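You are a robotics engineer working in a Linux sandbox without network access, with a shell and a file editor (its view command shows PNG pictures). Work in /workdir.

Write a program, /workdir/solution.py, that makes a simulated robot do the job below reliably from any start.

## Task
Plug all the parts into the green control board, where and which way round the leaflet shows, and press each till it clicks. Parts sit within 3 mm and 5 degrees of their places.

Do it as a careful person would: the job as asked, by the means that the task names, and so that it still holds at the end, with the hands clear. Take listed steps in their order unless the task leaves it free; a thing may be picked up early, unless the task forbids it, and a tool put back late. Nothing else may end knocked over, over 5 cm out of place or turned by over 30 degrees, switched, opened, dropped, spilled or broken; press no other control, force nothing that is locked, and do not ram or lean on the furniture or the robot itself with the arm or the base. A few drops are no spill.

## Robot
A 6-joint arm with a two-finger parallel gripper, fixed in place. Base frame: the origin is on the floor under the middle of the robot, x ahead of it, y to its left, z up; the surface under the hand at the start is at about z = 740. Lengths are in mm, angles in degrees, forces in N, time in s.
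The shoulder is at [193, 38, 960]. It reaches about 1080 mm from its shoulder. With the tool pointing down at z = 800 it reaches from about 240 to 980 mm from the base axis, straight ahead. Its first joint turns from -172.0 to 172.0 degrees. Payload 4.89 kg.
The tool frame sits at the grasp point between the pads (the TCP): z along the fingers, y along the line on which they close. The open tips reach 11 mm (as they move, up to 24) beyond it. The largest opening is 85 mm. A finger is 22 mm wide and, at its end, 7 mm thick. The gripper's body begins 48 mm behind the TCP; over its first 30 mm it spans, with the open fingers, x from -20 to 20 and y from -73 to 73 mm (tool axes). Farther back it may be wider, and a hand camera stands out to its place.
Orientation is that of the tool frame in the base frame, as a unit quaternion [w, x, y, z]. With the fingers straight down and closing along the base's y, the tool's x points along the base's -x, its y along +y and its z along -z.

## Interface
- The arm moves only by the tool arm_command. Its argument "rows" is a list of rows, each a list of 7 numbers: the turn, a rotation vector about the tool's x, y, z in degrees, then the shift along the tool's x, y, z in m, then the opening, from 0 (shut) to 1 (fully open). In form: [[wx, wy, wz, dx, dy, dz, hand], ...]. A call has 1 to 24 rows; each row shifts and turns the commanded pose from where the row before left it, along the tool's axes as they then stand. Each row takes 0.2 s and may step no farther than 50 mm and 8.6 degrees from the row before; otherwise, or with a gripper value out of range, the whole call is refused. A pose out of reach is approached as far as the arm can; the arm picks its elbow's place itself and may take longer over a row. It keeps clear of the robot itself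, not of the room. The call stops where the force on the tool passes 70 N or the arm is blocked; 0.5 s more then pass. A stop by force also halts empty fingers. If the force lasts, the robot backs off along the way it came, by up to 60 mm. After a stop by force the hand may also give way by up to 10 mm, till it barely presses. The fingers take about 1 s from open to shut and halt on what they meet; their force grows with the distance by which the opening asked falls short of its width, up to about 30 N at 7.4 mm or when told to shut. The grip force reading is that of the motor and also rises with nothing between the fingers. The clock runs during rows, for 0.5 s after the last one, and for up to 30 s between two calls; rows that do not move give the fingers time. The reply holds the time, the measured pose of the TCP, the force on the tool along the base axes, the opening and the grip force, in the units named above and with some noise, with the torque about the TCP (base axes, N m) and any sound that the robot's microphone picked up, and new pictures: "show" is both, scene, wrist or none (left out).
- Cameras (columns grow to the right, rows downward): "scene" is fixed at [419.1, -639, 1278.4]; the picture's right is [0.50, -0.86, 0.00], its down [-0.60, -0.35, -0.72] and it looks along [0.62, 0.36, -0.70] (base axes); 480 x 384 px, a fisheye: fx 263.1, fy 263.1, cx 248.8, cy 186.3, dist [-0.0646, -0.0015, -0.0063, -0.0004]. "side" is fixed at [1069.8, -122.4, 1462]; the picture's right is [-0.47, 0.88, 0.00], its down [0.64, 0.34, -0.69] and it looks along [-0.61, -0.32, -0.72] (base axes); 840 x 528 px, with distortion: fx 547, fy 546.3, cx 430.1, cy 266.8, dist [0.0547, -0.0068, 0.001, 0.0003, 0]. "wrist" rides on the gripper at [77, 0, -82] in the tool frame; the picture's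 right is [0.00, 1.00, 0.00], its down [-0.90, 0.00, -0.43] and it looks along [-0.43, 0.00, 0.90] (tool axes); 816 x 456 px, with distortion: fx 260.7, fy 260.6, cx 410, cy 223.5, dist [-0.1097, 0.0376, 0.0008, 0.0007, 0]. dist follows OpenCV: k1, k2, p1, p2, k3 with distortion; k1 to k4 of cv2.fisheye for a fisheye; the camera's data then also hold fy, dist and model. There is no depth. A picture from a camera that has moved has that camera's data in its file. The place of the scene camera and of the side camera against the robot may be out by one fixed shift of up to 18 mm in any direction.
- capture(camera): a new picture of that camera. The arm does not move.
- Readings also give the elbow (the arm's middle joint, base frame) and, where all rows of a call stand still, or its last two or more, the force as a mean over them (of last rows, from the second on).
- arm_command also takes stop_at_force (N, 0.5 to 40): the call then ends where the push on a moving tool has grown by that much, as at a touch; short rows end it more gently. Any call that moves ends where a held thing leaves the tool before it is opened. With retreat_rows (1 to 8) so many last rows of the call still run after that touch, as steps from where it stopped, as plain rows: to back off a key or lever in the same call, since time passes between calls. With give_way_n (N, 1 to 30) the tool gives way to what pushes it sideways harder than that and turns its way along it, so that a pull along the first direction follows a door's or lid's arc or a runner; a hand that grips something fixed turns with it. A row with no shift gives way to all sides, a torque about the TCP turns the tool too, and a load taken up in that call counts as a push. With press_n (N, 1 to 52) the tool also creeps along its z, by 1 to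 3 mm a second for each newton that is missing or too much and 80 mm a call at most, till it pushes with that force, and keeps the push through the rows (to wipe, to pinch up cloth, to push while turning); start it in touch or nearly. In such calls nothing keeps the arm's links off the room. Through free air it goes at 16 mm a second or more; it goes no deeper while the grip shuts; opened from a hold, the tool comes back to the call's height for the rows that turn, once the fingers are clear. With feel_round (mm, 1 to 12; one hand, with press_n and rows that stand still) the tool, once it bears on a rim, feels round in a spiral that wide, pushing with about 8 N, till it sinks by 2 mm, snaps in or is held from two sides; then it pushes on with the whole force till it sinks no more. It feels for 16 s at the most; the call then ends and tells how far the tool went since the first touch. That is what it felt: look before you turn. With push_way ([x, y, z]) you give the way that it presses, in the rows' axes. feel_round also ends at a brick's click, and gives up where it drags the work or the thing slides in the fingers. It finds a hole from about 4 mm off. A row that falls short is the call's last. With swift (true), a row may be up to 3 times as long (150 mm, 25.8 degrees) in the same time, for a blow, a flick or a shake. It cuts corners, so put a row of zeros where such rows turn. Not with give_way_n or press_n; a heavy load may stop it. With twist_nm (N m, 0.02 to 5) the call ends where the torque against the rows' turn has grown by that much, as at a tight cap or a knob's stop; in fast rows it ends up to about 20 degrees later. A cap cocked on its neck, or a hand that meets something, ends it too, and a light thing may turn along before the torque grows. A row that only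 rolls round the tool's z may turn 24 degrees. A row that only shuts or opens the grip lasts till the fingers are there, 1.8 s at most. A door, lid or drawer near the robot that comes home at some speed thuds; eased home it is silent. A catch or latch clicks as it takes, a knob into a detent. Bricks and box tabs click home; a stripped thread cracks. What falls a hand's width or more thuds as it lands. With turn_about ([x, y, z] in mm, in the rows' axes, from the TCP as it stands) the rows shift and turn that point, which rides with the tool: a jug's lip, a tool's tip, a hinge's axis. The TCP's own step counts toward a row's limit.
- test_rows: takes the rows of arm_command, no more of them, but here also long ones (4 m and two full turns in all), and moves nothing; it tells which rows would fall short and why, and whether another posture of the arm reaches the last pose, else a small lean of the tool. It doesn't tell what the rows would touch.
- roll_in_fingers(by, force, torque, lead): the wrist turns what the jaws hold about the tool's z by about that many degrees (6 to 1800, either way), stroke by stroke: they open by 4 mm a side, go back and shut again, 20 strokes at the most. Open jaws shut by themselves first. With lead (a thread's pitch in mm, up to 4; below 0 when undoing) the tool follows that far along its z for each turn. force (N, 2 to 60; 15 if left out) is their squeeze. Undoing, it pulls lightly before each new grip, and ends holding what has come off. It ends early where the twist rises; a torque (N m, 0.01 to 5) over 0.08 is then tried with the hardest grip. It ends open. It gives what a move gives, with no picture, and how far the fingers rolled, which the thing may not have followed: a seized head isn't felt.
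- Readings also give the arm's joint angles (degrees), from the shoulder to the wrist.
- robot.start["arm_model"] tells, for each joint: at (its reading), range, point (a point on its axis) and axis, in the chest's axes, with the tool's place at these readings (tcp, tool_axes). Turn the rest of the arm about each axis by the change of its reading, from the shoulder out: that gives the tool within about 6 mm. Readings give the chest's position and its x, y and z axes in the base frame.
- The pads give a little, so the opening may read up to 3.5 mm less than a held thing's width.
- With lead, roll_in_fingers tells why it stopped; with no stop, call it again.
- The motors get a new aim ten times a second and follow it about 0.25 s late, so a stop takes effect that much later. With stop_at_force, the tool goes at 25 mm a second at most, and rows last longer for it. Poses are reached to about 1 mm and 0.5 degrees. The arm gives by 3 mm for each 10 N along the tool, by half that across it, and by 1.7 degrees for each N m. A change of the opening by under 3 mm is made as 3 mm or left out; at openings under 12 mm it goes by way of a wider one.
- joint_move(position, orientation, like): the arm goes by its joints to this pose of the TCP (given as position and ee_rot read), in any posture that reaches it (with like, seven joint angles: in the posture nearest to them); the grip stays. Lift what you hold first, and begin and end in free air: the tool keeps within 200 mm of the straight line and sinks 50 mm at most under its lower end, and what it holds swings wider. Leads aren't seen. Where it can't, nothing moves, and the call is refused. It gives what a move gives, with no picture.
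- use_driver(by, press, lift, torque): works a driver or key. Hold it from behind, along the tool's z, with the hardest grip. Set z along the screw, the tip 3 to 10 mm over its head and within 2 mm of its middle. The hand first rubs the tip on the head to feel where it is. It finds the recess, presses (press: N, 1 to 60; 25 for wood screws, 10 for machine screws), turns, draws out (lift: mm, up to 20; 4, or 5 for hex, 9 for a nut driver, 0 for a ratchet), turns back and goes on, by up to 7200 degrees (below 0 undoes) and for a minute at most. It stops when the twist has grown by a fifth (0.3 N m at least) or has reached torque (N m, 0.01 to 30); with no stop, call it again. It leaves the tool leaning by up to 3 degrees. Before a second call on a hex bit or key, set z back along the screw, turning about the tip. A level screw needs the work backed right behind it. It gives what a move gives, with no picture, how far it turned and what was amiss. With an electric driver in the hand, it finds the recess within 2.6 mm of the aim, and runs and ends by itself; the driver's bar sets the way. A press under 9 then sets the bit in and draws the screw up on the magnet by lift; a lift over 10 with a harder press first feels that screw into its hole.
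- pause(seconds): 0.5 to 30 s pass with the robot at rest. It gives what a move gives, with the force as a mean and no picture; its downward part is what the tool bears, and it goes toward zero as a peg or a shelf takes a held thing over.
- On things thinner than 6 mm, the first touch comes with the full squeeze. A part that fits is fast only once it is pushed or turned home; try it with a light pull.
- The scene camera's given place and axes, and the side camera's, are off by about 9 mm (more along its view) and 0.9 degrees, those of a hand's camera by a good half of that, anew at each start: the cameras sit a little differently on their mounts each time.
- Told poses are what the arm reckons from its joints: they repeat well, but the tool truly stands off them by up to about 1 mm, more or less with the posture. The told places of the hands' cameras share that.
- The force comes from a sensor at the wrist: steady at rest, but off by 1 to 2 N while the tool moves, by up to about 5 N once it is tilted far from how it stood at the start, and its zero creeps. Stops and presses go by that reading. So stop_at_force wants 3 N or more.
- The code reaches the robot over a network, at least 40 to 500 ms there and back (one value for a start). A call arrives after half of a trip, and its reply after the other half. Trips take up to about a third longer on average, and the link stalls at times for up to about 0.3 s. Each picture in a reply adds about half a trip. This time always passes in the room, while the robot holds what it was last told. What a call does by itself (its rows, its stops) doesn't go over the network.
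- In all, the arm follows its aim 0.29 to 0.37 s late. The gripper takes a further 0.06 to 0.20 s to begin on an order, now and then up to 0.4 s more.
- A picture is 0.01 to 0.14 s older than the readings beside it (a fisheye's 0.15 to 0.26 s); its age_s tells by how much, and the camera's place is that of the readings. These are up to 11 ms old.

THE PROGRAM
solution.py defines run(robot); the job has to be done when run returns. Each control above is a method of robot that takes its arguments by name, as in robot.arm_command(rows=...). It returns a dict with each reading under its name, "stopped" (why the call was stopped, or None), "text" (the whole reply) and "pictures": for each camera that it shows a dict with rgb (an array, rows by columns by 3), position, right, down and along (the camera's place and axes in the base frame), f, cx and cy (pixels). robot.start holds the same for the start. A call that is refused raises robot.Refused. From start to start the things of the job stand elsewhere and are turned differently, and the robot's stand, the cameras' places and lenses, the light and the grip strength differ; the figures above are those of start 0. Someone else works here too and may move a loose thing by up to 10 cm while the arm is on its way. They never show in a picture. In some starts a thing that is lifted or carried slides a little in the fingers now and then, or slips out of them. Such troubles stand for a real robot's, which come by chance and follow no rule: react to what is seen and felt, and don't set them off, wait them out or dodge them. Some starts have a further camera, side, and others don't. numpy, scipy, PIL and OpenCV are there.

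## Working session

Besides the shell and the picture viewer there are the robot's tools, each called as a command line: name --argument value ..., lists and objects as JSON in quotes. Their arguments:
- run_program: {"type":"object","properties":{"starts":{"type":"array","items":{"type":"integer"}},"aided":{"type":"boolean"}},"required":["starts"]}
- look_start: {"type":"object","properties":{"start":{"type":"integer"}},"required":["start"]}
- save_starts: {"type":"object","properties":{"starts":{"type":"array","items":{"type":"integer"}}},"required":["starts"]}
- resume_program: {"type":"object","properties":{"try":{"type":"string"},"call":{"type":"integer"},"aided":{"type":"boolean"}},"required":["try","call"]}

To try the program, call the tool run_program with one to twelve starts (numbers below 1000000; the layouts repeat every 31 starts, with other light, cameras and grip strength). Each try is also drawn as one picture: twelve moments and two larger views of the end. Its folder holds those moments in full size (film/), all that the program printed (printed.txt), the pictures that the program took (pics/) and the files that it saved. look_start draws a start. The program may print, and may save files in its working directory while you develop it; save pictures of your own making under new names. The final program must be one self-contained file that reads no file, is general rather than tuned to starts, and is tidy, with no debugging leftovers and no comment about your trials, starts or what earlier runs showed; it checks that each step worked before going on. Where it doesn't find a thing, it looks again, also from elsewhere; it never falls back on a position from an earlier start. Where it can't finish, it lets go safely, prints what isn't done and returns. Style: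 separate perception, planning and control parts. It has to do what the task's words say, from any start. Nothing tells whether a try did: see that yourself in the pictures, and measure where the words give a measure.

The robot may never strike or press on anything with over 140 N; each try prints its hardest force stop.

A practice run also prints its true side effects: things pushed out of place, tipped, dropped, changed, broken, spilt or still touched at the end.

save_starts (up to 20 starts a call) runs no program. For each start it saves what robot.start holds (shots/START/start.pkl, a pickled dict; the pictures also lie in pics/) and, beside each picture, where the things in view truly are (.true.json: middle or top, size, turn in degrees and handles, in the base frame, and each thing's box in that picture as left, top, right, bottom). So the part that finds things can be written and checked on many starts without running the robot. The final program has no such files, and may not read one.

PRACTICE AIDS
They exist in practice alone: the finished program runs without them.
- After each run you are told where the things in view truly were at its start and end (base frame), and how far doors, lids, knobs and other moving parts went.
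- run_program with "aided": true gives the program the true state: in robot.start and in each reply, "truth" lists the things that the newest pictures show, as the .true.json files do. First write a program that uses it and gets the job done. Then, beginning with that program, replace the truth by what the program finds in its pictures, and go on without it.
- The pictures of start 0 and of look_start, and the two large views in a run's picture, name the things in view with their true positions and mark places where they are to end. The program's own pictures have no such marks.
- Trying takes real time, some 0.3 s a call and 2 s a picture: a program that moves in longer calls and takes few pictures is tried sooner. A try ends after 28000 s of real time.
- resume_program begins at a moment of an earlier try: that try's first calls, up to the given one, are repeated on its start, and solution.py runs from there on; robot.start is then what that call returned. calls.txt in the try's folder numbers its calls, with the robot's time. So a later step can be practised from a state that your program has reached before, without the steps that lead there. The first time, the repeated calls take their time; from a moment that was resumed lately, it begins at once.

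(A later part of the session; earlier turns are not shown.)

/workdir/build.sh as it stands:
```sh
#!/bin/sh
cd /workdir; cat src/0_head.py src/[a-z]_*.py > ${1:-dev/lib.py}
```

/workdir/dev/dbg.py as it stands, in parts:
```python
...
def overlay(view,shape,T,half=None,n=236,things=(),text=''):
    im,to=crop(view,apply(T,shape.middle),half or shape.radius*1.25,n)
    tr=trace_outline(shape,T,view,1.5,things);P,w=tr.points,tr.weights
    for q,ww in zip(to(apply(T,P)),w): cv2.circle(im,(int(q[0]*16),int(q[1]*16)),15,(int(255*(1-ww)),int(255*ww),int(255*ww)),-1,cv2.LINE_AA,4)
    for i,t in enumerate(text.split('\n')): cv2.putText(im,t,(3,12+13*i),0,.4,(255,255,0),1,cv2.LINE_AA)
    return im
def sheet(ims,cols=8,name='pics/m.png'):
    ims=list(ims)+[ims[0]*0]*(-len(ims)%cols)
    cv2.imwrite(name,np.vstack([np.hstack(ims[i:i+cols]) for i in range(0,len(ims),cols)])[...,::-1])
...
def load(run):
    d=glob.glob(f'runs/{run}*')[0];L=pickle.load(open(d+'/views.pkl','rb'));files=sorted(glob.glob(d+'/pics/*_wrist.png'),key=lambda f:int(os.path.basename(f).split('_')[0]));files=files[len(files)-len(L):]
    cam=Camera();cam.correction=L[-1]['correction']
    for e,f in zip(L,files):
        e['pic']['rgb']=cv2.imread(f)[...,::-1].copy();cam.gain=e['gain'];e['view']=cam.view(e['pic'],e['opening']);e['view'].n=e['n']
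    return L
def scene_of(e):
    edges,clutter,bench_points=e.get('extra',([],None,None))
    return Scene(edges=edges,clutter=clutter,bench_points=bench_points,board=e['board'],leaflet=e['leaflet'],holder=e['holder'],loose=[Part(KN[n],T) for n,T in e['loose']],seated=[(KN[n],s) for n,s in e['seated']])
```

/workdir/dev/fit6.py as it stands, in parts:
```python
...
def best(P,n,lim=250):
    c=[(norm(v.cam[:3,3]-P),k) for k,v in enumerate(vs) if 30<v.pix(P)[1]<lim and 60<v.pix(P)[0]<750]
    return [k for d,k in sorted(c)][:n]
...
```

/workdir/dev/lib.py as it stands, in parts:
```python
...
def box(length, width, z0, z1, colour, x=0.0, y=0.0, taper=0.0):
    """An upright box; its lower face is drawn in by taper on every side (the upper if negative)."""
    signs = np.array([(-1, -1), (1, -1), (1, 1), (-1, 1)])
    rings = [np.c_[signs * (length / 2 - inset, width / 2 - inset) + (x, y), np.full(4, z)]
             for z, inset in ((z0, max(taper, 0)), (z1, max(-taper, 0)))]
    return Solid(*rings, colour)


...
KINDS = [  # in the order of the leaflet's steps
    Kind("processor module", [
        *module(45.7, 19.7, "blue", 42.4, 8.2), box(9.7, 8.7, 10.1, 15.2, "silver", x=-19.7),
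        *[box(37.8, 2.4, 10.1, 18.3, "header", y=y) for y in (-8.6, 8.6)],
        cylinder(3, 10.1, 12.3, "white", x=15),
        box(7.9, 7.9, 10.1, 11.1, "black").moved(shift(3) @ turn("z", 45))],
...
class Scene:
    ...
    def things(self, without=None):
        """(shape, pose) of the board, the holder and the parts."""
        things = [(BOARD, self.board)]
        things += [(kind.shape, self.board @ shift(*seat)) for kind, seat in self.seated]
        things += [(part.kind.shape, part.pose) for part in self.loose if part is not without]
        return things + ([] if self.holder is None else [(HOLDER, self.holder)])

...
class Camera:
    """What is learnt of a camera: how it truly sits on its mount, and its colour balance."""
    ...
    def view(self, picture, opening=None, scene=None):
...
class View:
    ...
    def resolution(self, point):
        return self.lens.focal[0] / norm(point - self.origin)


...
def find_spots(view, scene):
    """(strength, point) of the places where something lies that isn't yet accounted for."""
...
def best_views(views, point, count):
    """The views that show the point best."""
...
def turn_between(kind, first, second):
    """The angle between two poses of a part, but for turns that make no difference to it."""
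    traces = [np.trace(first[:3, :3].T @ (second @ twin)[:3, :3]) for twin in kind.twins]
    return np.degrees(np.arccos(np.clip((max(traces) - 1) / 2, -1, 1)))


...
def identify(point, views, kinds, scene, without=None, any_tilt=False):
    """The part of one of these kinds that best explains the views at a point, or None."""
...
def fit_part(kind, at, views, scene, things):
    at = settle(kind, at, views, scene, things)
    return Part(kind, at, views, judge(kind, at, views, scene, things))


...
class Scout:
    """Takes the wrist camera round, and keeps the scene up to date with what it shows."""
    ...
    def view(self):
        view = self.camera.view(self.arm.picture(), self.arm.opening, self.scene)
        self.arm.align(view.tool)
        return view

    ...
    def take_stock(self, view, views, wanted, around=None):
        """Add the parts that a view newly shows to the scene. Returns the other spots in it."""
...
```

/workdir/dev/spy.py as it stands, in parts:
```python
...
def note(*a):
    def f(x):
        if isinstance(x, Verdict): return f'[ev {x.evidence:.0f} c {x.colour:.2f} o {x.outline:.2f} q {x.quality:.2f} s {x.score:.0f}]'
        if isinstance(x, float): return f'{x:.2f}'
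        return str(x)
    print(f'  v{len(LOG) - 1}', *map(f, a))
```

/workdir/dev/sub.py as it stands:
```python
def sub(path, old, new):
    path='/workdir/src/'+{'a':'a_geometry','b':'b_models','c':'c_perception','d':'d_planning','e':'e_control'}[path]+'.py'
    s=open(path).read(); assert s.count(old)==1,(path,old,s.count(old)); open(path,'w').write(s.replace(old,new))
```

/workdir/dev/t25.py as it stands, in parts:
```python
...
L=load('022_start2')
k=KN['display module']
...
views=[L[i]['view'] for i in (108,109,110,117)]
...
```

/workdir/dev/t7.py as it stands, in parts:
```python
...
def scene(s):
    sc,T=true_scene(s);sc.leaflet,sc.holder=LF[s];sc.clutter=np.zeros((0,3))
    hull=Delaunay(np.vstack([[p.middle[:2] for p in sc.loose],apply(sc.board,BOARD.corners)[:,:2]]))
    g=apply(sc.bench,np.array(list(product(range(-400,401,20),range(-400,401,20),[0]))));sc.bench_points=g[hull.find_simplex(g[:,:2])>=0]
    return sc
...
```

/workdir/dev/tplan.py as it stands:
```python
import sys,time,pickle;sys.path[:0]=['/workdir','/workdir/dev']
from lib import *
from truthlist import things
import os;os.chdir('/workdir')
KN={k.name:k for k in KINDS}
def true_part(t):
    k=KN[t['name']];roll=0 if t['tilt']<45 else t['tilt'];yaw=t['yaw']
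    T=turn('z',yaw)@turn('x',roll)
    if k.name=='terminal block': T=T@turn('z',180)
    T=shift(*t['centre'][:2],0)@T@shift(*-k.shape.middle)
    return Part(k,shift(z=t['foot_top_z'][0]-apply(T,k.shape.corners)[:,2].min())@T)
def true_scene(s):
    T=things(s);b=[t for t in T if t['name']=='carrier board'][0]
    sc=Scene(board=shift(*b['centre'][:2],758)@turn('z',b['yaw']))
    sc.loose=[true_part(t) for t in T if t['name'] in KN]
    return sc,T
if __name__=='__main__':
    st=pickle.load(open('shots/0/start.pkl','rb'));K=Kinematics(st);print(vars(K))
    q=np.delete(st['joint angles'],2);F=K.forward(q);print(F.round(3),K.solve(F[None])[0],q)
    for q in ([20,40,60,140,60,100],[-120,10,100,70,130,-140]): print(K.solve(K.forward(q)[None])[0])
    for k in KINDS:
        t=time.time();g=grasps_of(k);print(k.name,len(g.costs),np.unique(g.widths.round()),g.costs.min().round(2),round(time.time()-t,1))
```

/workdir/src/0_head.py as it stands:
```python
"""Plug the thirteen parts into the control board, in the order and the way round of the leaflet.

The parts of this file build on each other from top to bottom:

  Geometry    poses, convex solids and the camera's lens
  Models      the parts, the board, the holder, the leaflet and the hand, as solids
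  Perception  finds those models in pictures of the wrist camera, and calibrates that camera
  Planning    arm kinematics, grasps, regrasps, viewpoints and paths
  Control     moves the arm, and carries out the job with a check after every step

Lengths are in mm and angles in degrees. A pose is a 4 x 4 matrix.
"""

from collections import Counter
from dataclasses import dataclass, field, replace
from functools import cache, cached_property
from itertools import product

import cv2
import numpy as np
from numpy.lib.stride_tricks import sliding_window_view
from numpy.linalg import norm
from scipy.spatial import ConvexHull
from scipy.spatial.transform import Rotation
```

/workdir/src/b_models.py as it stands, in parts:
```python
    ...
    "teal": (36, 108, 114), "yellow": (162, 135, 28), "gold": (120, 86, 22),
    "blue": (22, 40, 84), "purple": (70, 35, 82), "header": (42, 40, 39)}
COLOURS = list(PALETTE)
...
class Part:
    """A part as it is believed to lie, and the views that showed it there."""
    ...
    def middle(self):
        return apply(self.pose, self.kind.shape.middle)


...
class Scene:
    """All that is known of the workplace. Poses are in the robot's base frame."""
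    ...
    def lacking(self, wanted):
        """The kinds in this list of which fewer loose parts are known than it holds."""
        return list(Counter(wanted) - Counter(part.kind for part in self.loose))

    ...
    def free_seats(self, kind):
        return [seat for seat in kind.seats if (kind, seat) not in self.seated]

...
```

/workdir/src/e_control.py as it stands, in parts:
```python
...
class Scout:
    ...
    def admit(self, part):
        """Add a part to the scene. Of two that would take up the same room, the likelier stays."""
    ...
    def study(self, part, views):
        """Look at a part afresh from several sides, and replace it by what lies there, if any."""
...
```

```bash
cd /workdir; cat dev/t25.py; cat > dev/t47.py <<'E'
# replay the survey's stock-taking on the recorded views, with the old and the new library
import sys,pickle,glob,os,importlib;sys.path[:0]=['/workdir','/workdir/dev'];os.chdir('/workdir')
import numpy as np,cv2
from numpy.linalg import norm
M=importlib.import_module(sys.argv[1]);M.note=lambda *a:None
KN={k.name:k for k in M.KINDS}
for run in sys.argv[2:]:
    d='runs/'+run;L=pickle.load(open(d+'/views.pkl','rb'));files=sorted(glob.glob(d+'/pics/*_wrist.png'),key=lambda f:int(os.path.basename(f).split('_')[0]));files=files[len(files)-len(L):]
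    i0=[i for i,e in enumerate(L) if 'study' in e['who']][0]
    cam=M.Camera();cam.correction=L[-1]['correction'];V=[]
    for e,f in list(zip(L,files))[:i0]:
        cam.gain=e['gain'];V.append(cam.view(dict(e['pic'],rgb=cv2.imread(f)[...,::-1].copy()),e['opening']))
    e=L[i0];ed,cl,bp=e.get('extra',([],None,None))
    sc=M.Scene(edges=ed,board=e['board'],leaflet=e['leaflet'],holder=e['holder'])
    scout=M.Scout(None,sc);wanted=[k for k in M.KINDS for _ in k.seats]
    for n in range(9,len(V)+1):
        for v in (V[:9] if n==9 else [V[n-1]]): scout.take_stock(v,V[:n],wanted)
    ref=[M.Part(KN[n],T) for n,T in e['loose']]
    def same(a,b): return a.kind is b.kind and norm(a.middle-b.middle)<4 and M.turn_between(a.kind,a.pose,b.pose)<15
    print(run,len(sc.loose),'lack',[k.name for k in sc.lacking(wanted)],'new',[(p.kind.name,p.middle.round(),round(float(p.verdict.quality),2)) for p in sc.loose if not any(same(p,q) for q in ref)],
          'lost',[(p.kind.name,p.middle.round()) for p in ref if not any(same(p,q) for q in sc.loose)],flush=True)
E
(python3 dev/t47.py lib 017_start40 017_start42 017_start43 017_start44 017_start45 017_start46 018_start47 018_start48 018_start49 018_start50 018_start51 018_start52 026_start44 > /tmp/a.txt & python3 dev/t47.py lib 021_start53 021_start54 021_start55 021_start56 021_start57 021_start60 021_start61 025_start33 025_start35 025_start37 025_start38 025_start42 > /tmp/b.txt; wait); cat /tmp/a.txt /tmp/b.txt
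```

```text
from dbg import *
import lib
L=load('022_start2')
k=KN['display module']
P=np.array([594,353,777.])
print(scene_of(L[108]).edges)
for i in range(104,128):
    sc=scene_of(L[i]);v=L[i]['view']
    sp=[(round(float(s),2),(p-P).round()) for s,p in find_spots(v,sc) if norm(p-P)<60]
    print(i,L[i]['who'][-2:],round(v.resolution(P),2),round(v.shows(P,25),2),sp)
sc=scene_of(L[108]);sc.loose=[p for p in sc.loose if p.kind is not k]
views=[L[i]['view'] for i in (108,109,110,117)]
ims=[]
for lv in (21,30):
  for tilt in (False,True):
    lib.levels_under=lambda p,s:[lv]
    t=time.time();p=identify(P,views,[k],sc,any_tilt=tilt)
    print(lv,tilt,p and (p.middle,p.pose[2,:3],p.verdict),time.time()-t)
    if p: ims+=[overlay(v,k.shape,p.pose,things=sc.things()) for v in p.views]
sheet(ims,6)
Still running in the background as job /tmp/bash_jobs.1000/014066ff9dc2 (pid 10881).
```

```bash
cat /tmp/a.txt /tmp/b.txt | cut -c1-260
```

```text
017_start40 12 lack ['motor driver', 'display module'] new [('buzzer', array([ 825., -433.,  749.]), 0.45), ('radio module', array([ 804., -321.,  749.]), 0.25)] lost [('buzzer', array([ 826., -433.,  748.])), ('motor driver', array([ 433., -403.,  751.])), ('
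017_start42 13 lack ['display module'] new [('radio module', array([ 913., -453.,  748.]), 0.59), ('radio module', array([ 925., -394.,  752.]), 0.27)] lost [('radio module', array([ 916., -453.,  748.])), ('display module', array([ 934., -385.,  749.]))]
017_start43 13 lack [] new [] lost []
017_start44 13 lack ['display module'] new [('radio module', array([344., 824., 750.]), 0.35)] lost [('radio module', array([343., 825., 750.])), ('display module', array([332., 831., 750.]))]
017_start45 14 lack [] new [('radio module', array([ 872., -614.,  753.]), 0.27)] lost []
017_start46 13 lack [] new [('buzzer', array([ 951., -322.,  749.]), 0.51)] lost [('buzzer', array([ 886., -333.,  749.])), ('buzzer', array([ 951., -324.,  749.]))]
018_start47 12 lack ['motor driver'] new [('buzzer', array([ 797., -273.,  749.]), 0.48)] lost [('buzzer', array([ 791., -278.,  750.])), ('motor driver', array([ 541., -587.,  751.]))]
018_start48 13 lack [] new [('buzzer', array([ 429., -480.,  749.]), 0.56)] lost [('buzzer', array([ 430., -481.,  750.])), ('radio module', array([ 635., -340.,  750.]))]
018_start49 13 lack [] new [('terminal block', array([ 941., -455.,  746.]), 0.29), ('buzzer', array([ 925., -271.,  754.]), 0.44)] lost [('terminal block', array([ 940., -455.,  746.])), ('buzzer', array([ 925., -270.,  749.]))]
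018_start50 13 lack ['motor driver', 'display module'] new [('processor module', array([ 556., -331.,  749.]), 0.37), ('radio module', array([ 283., -627.,  753.]), 0.23)] lost [('motor driver', array([ 284., -626.,  751.])), ('display module', array([ 562., -
018_start51 13 lack [] new [('display module', array([692.,  38., 750.]), 0.24)] lost [('display module', array([690.,  39., 750.]))]
018_start52 12 lack ['distance sensor'] new [] lost [('distance sensor', array([ 524., -308.,  747.]))]
026_start44 14 lack [] new [('radio module', array([343., 823., 750.]), 0.34)] lost [('radio module', array([182., 786., 753.])), ('buzzer', array([183., 819., 750.]))]
021_start53 14 lack [] new [('radio module', array([253., 693., 753.]), 0.29)] lost []
021_start54 12 lack ['distance sensor'] new [('buzzer', array([ 915., -331.,  748.]), 0.42)] lost [('distance sensor', array([ 762., -334.,  747.])), ('buzzer', array([ 915., -333.,  748.]))]
021_start55 13 lack [] new [] lost []
021_start56 14 lack [] new [('buzzer', array([ 726., -441.,  750.]), 0.26)] lost [('processor module', array([ 720., -351.,  750.])), ('buzzer', array([ 593., -242.,  750.]))]
021_start57 13 lack [] new [] lost []
021_start60 14 lack [] new [('buzzer', array([ 830., -540.,  749.]), 0.54), ('radio module', array([ 784., -650.,  754.]), 0.22)] lost [('radio module', array([ 790., -458.,  750.])), ('radio module', array([ 786., -653.,  750.])), ('buzzer', array([ 833., -53
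021_start61 13 lack ['display module'] new [('processor module', array([ 773., -646.,  751.]), 0.32), ('buzzer', array([ 741., -527.,  749.]), 0.5)] lost [('display module', array([ 775., -652.,  750.])), ('buzzer', array([ 743., -526.,  749.]))]
025_start33 12 lack ['terminal block', 'blade fuse'] new [('radio module', array([394., 386., 754.]), 0.25)] lost [('blade fuse', array([561., 508., 743.])), ('terminal block', array([505., 463., 747.]))]
025_start35 14 lack ['motor driver'] new [('radio module', array([ 741., -479.,  749.]), 0.25), ('display module', array([ 232., -238.,  768.]), 0.31), ('processor module', array([ 735., -466.,  750.]), 0.23)] lost [('radio module', array([ 740., -484.,  749.]
025_start37 14 lack [] new [('radio module', array([ 677., -482.,  753.]), 0.27)] lost []
025_start38 13 lack [] new [] lost []
025_start42 13 lack [] new [] lost []
```

```bash
cd /workdir; cat > dev/t48.py <<'E'
from dbg import *
import lib
ims=[]
for run,n in (('018_start50','display module'),('021_start61','display module'),('017_start40','display module'),('017_start42','display module'),('017_start44','display module'),('018_start50','motor driver'),('025_start35','motor driver')):
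    d='runs/'+run;L=pickle.load(open(d+'/views.pkl','rb'));files=sorted(glob.glob(d+'/pics/*_wrist.png'),key=lambda f:int(os.path.basename(f).split('_')[0]));files=files[len(files)-len(L):]
    i0=[i for i,e in enumerate(L) if 'study' in e['who']][0]
    cam=Camera();cam.correction=L[-1]['correction'];V=[]
    for e,f in list(zip(L,files))[:9]:
        cam.gain=e['gain'];V.append(cam.view(dict(e['pic'],rgb=cv2.imread(f)[...,::-1].copy()),e['opening']))
    sc=scene_of(L[i0]);cands=[p for p in sc.loose if p.kind.name==n]
    tgt={'018_start50':(284,-626),'025_start35':(738,-470)}.get(run) if n=='motor driver' else None
    true=min(cands,key=lambda p:norm(p.middle[:2]-tgt)) if tgt else cands[0]
    sc.loose=[p for p in sc.loose if norm(p.middle-true.middle)>30]
    bv=best_views(V,true.middle,3);t=fit_part(true.kind,true.pose,bv,sc,sc.things())
    print(run,n,'true',t.verdict.evidence.round(),round(t.verdict.quality,2),t.verdict.score.round(),[round(v.resolution(true.middle),2) for v in bv])
    for v in bv[:2]:
        for s,p in find_spots(v,sc):
            if norm(p-true.middle)<35:
                q=identify(p,V,KINDS,sc);print('    spot',(p-true.middle).round(),q and (q.kind.name,q.verdict.evidence.round(),round(q.verdict.quality,2),q.verdict.score.round()))
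    ims+=[overlay(v,true.kind.shape,t.pose,n=200) for v in (bv*3)[:3]]
sheet(ims,6)
E
python3 dev/t48.py
```

```text
018_start50 display module true 832.0 0.41 566.0 [np.float64(0.94), np.float64(0.57), np.float64(0.8)]
    spot [-10. -17.  -1.] ('processor module', np.float64(784.0), np.float64(0.37), np.float64(592.0))
    spot [22. 19. -1.] ('processor module', np.float64(1013.0), np.float64(0.35), np.float64(723.0))
    spot [-8.  6. -1.] ('display module', np.float64(811.0), np.float64(0.28), np.float64(399.0))
    spot [ -8. -17.  -1.] ('processor module', np.float64(829.0), np.float64(0.35), np.float64(591.0))
021_start61 display module true 2054.0 0.56 2262.0 [np.float64(0.98), np.float64(1.06), np.float64(0.63)]
    spot [15. -9. -1.] ('processor module', np.float64(1539.0), np.float64(0.32), np.float64(891.0))
    spot [-24.   5.  -1.] ('radio module', np.float64(1169.0), np.float64(0.23), np.float64(601.0))
    spot [ 15. -16.  -1.] ('display module', np.float64(2052.0), np.float64(0.56), np.float64(2263.0))
    spot [-3. 12. -1.] ('display module', np.float64(2051.0), np.float64(0.56), np.float64(2260.0))
    spot [-20.   9.  -1.] ('radio module', np.float64(1192.0), np.float64(0.23), np.float64(611.0))
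017_start40 display module true 548.0 0.38 374.0 [np.float64(0.55), np.float64(0.55), np.float64(0.68)]
    spot [-12. -13.  -1.] ('radio module', np.float64(1608.0), np.float64(0.39), np.float64(1606.0))
    spot [-12.  -9.  -1.] ('radio module', np.float64(1598.0), np.float64(0.39), np.float64(1565.0))
017_start42 display module true -932.0 0.31 1.0 [np.float64(0.53), np.float64(0.47), np.float64(0.64)]
    spot [-17. -17.  -1.] ('radio module', np.float64(611.0), np.float64(0.27), np.float64(394.0))
017_start44 display module true 990.0 0.41 887.0 [np.float64(0.57), np.float64(0.99), np.float64(0.56)]
    spot [16. -8. -1.] ('radio module', np.float64(1715.0), np.float64(0.34), np.float64(1539.0))
    spot [ 18. -13.  -1.] ('radio module', np.float64(1715.0), np.float64(0.35), np.float64(1568.0))
    spot [ 7. 12. -1.] ('radio module', np.float64(1732.0), np.float64(0.34), np.float64(1523.0))
018_start50 motor driver true 534.0 0.29 323.0 [np.float64(0.53), np.float64(0.9), np.float64(0.74)]
    spot [ 7.  2. -2.] ('radio module', np.float64(673.0), np.float64(0.22), np.float64(373.0))
    spot [11. 11. -2.] ('radio module', np.float64(699.0), np.float64(0.21), np.float64(387.0))
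    spot [-15.  -3.  -2.] ('radio module', np.float64(675.0), np.float64(0.22), np.float64(375.0))
    spot [ 0. -9. -2.] ('radio module', np.float64(677.0), np.float64(0.22), np.float64(377.0))
025_start35 motor driver true 650.0 0.4 496.0 [np.float64(1.57), np.float64(1.37), np.float64(1.19)]
    spot [-8.  4. -2.] ('motor driver', np.float64(651.0), np.float64(0.4), np.float64(499.0))
    spot [-10.   1.  -2.] ('motor driver', np.float64(648.0), np.float64(0.4), np.float64(503.0))
```

View /workdir/pics/m.png

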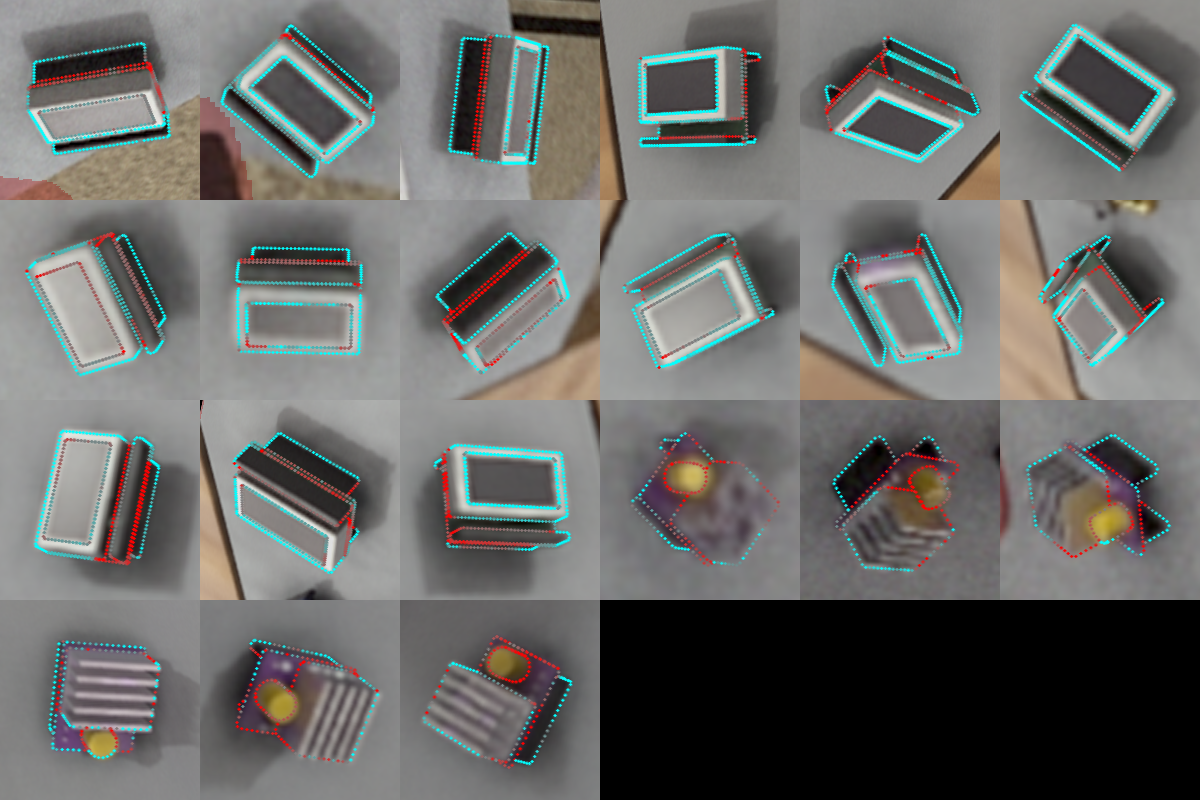

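```bash
cd /workdir; sed -i 's/"header"/"dark"/g' src/*.py; python3 - <<'E'
import sys; sys.path.insert(0,'/workdir/dev')
from sub import sub
sub('b','''box(34, 17, 18.5, 18.6, "black", y=-4)''','''box(34, 17, 18.5, 18.6, "dark", y=-4)''')
sub('c','''MOTTLE = {"dark": 8.0}  # more spread of the tint: a header's pins are gold on black
''','''MOTTLE = {"dark": 8.0}   # more spread of the tint, for gold pins on black and for glossy glass
''')
sub('e','''            elif part.verdict.witnesses < 2 and part.verdict.quality < 0.4:
                doubtful.append((strength + 0.1, point))
            else:
                note("found", part.kind.name, part.middle, part.verdict)
                self.admit(part)
''','''            elif part.verdict.clear or part.verdict.witnesses > 1 and view.resolution(point) > 1.2:
                note("found", part.kind.name, part.middle, part.verdict)
                self.admit(part)
            else:
                doubtful.append((strength + 0.1, point))
''')
sub('c','''        return self.colour * self.outline

''','''        return self.colour * self.outline

    @property
    def clear(self):
        """Whether it is a better fit than a wrong kind of part can be."""
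        return self.quality > 0.42

''')
sub('e','''            enough = 0.3 if norm(best.middle - middle) < 10 else 0.5
            if sure and best.verdict.quality > enough or best.verdict.evidence < 50:
''','''            if sure and best.verdict.clear or best.verdict.evidence < 50:
''')
sub('e','''            if scene.lacking(wanted):
                around''','''            if scene.lacking(wanted):
                self.study_all(scene.surplus)
            if scene.lacking(wanted):
                around''')
sub('e','''                for part in list(scene.loose):
                    if part in scene.loose:
                        self.study(part, [])
''','''                self.study_all(list(scene.loose))

    def study_all(self, parts):
        for part in parts:
            if part in self.scene.loose:
                self.study(part, [])
''')
sub('b','''    def lacking(self, wanted):''','''    @property
    def surplus(self):
        """Loose parts that outnumber their free sockets: one of them has been mistaken."""
        counts = Counter(part.kind for part in self.loose)
        return [part for part in self.loose if counts[part.kind] > len(self.free_seats(part.kind))]

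    def lacking(self, wanted):''')
E
grep -n "def study(" -A32 src/e_control.py; grep -n "def find(" -A34 src/e_control.py
```

```text
422:    def study(self, part, views):
423-        """Look at a part afresh from several sides, and replace it by what lies there, if any."""
424-        scene = self.scene
425-        views.append(self.look_at(part.middle, 145))
426-        self.check_holder(views[-1])
427-        for other in scene.near(part, NEIGHBOURHOOD):
428-            crowded = 0.75 * (other.kind.shape.radius + part.kind.shape.radius)
429-            if norm(other.middle - part.middle) < crowded:
430-                scene.loose.remove(other)
431-        things, best = scene.things(part), part
432-        for kinds, any_tilt in (([part.kind], False), ([part.kind], True), (scene.unfitted, False)):
433-            ends = best.pose[:3, 2] * (1, 1, 0) * best.kind.dotted_end
434-            middle = best.middle
435-            views.append(self.look_at(middle, 145, views, ends))
436-            any_tilt |= len(kinds) == 1 and not lies_flat(part.kind, part.pose, scene)
437-            rivals = [fit_part(part.kind, best.pose, views[-3:], scene, things),
438-                      identify(middle, views[-3:], kinds, scene, part, any_tilt)]
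439-            best = polish(likeliest(rivals), scene, things)
440-            note("study", best.kind.name, best.verdict, "up", best.pose[2, :3], "moved", gap(best.pose, part.pose)[0], dot_agreement(best.kind, best.pose, best.views))
441-            sure = not best.kind.dotted_end or dot_agreement(best.kind, best.pose, best.views) > 0.5
442-            if sure and best.verdict.clear or best.verdict.evidence < 50:
443-                break
444-        scene.loose.remove(part)
445-        if best.verdict.convincing:
446-            scene.loose.append(best)
447-            self.review(best, views)
448-        return best if best in scene.loose else None
449-
450-    def review(self, part, views):
451-        """Bring a part's neighbours up to date with the views of it."""
452-        scene = self.scene
453-        for other in scene.near(part, NEIGHBOURHOOD):
454-            showing, things = best_views(views, other.middle, 2), scene.things(other)
375:    def find(self, kind):
376-        """The loose parts of a kind, one after the other, each just seen where it lies."""
377-        scene, views = self.scene, []
378-        near, self.arm.slipped_at = self.arm.slipped_at, None
379-        wanted = [kind] * len(scene.free_seats(kind))
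380-        for attempt in range(5):
381-            if scene.lacking(wanted):
382-                self.study_all(scene.surplus)
383-            if scene.lacking(wanted):
384-                around = self.arm.tool[:3, 3] if near is None else near
385-                views = self.seek(wanted, around, views[-8:])
386-            seen = False
387-            known = [part for part in scene.loose if part.kind is kind]
388-            known.sort(key=lambda part: part.verdict.quality if part.verdict else 1, reverse=True)
389-            for part in known:
390-                if part in scene.loose:
391-                    views = []
392-                    found = self.study(part, views)
393-                    if found is not None and found.kind is kind:
394-                        seen = True
395-                        yield found
396-                    elif near is None:
397-                        near = part.middle
398-            if seen:
399-                return
400-            if attempt == 1:
401-                self.study_all(list(scene.loose))
402-
403-    def study_all(self, parts):
404-        for part in parts:
405-            if part in self.scene.loose:
406-                self.study(part, [])
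407-
408-    def seek(self, wanted, near, views):
409-        """Search for missing parts, beginning near a point. Returns the views with the new ones.
```

```bash
cd /workdir && ./build.sh && python3 dev/final.py /tmp/final_dry.py; wc -l src/*.py; ls; ls runs 2>/dev/null | tail -5
```

```text
lines 2702 over 100: 0 over 110: 0
unused def run
    26 src/0_head.py
   216 src/a_geometry.py
   300 src/b_models.py
   860 src/c_perception.py
   535 src/d_planning.py
   787 src/e_control.py
  2724 total
build.sh
dev
mk.sh
pics
runs
shots
solution.py
src
start0
truthlist.py
025_start38
025_start40
025_start42
026_start40
026_start44
```

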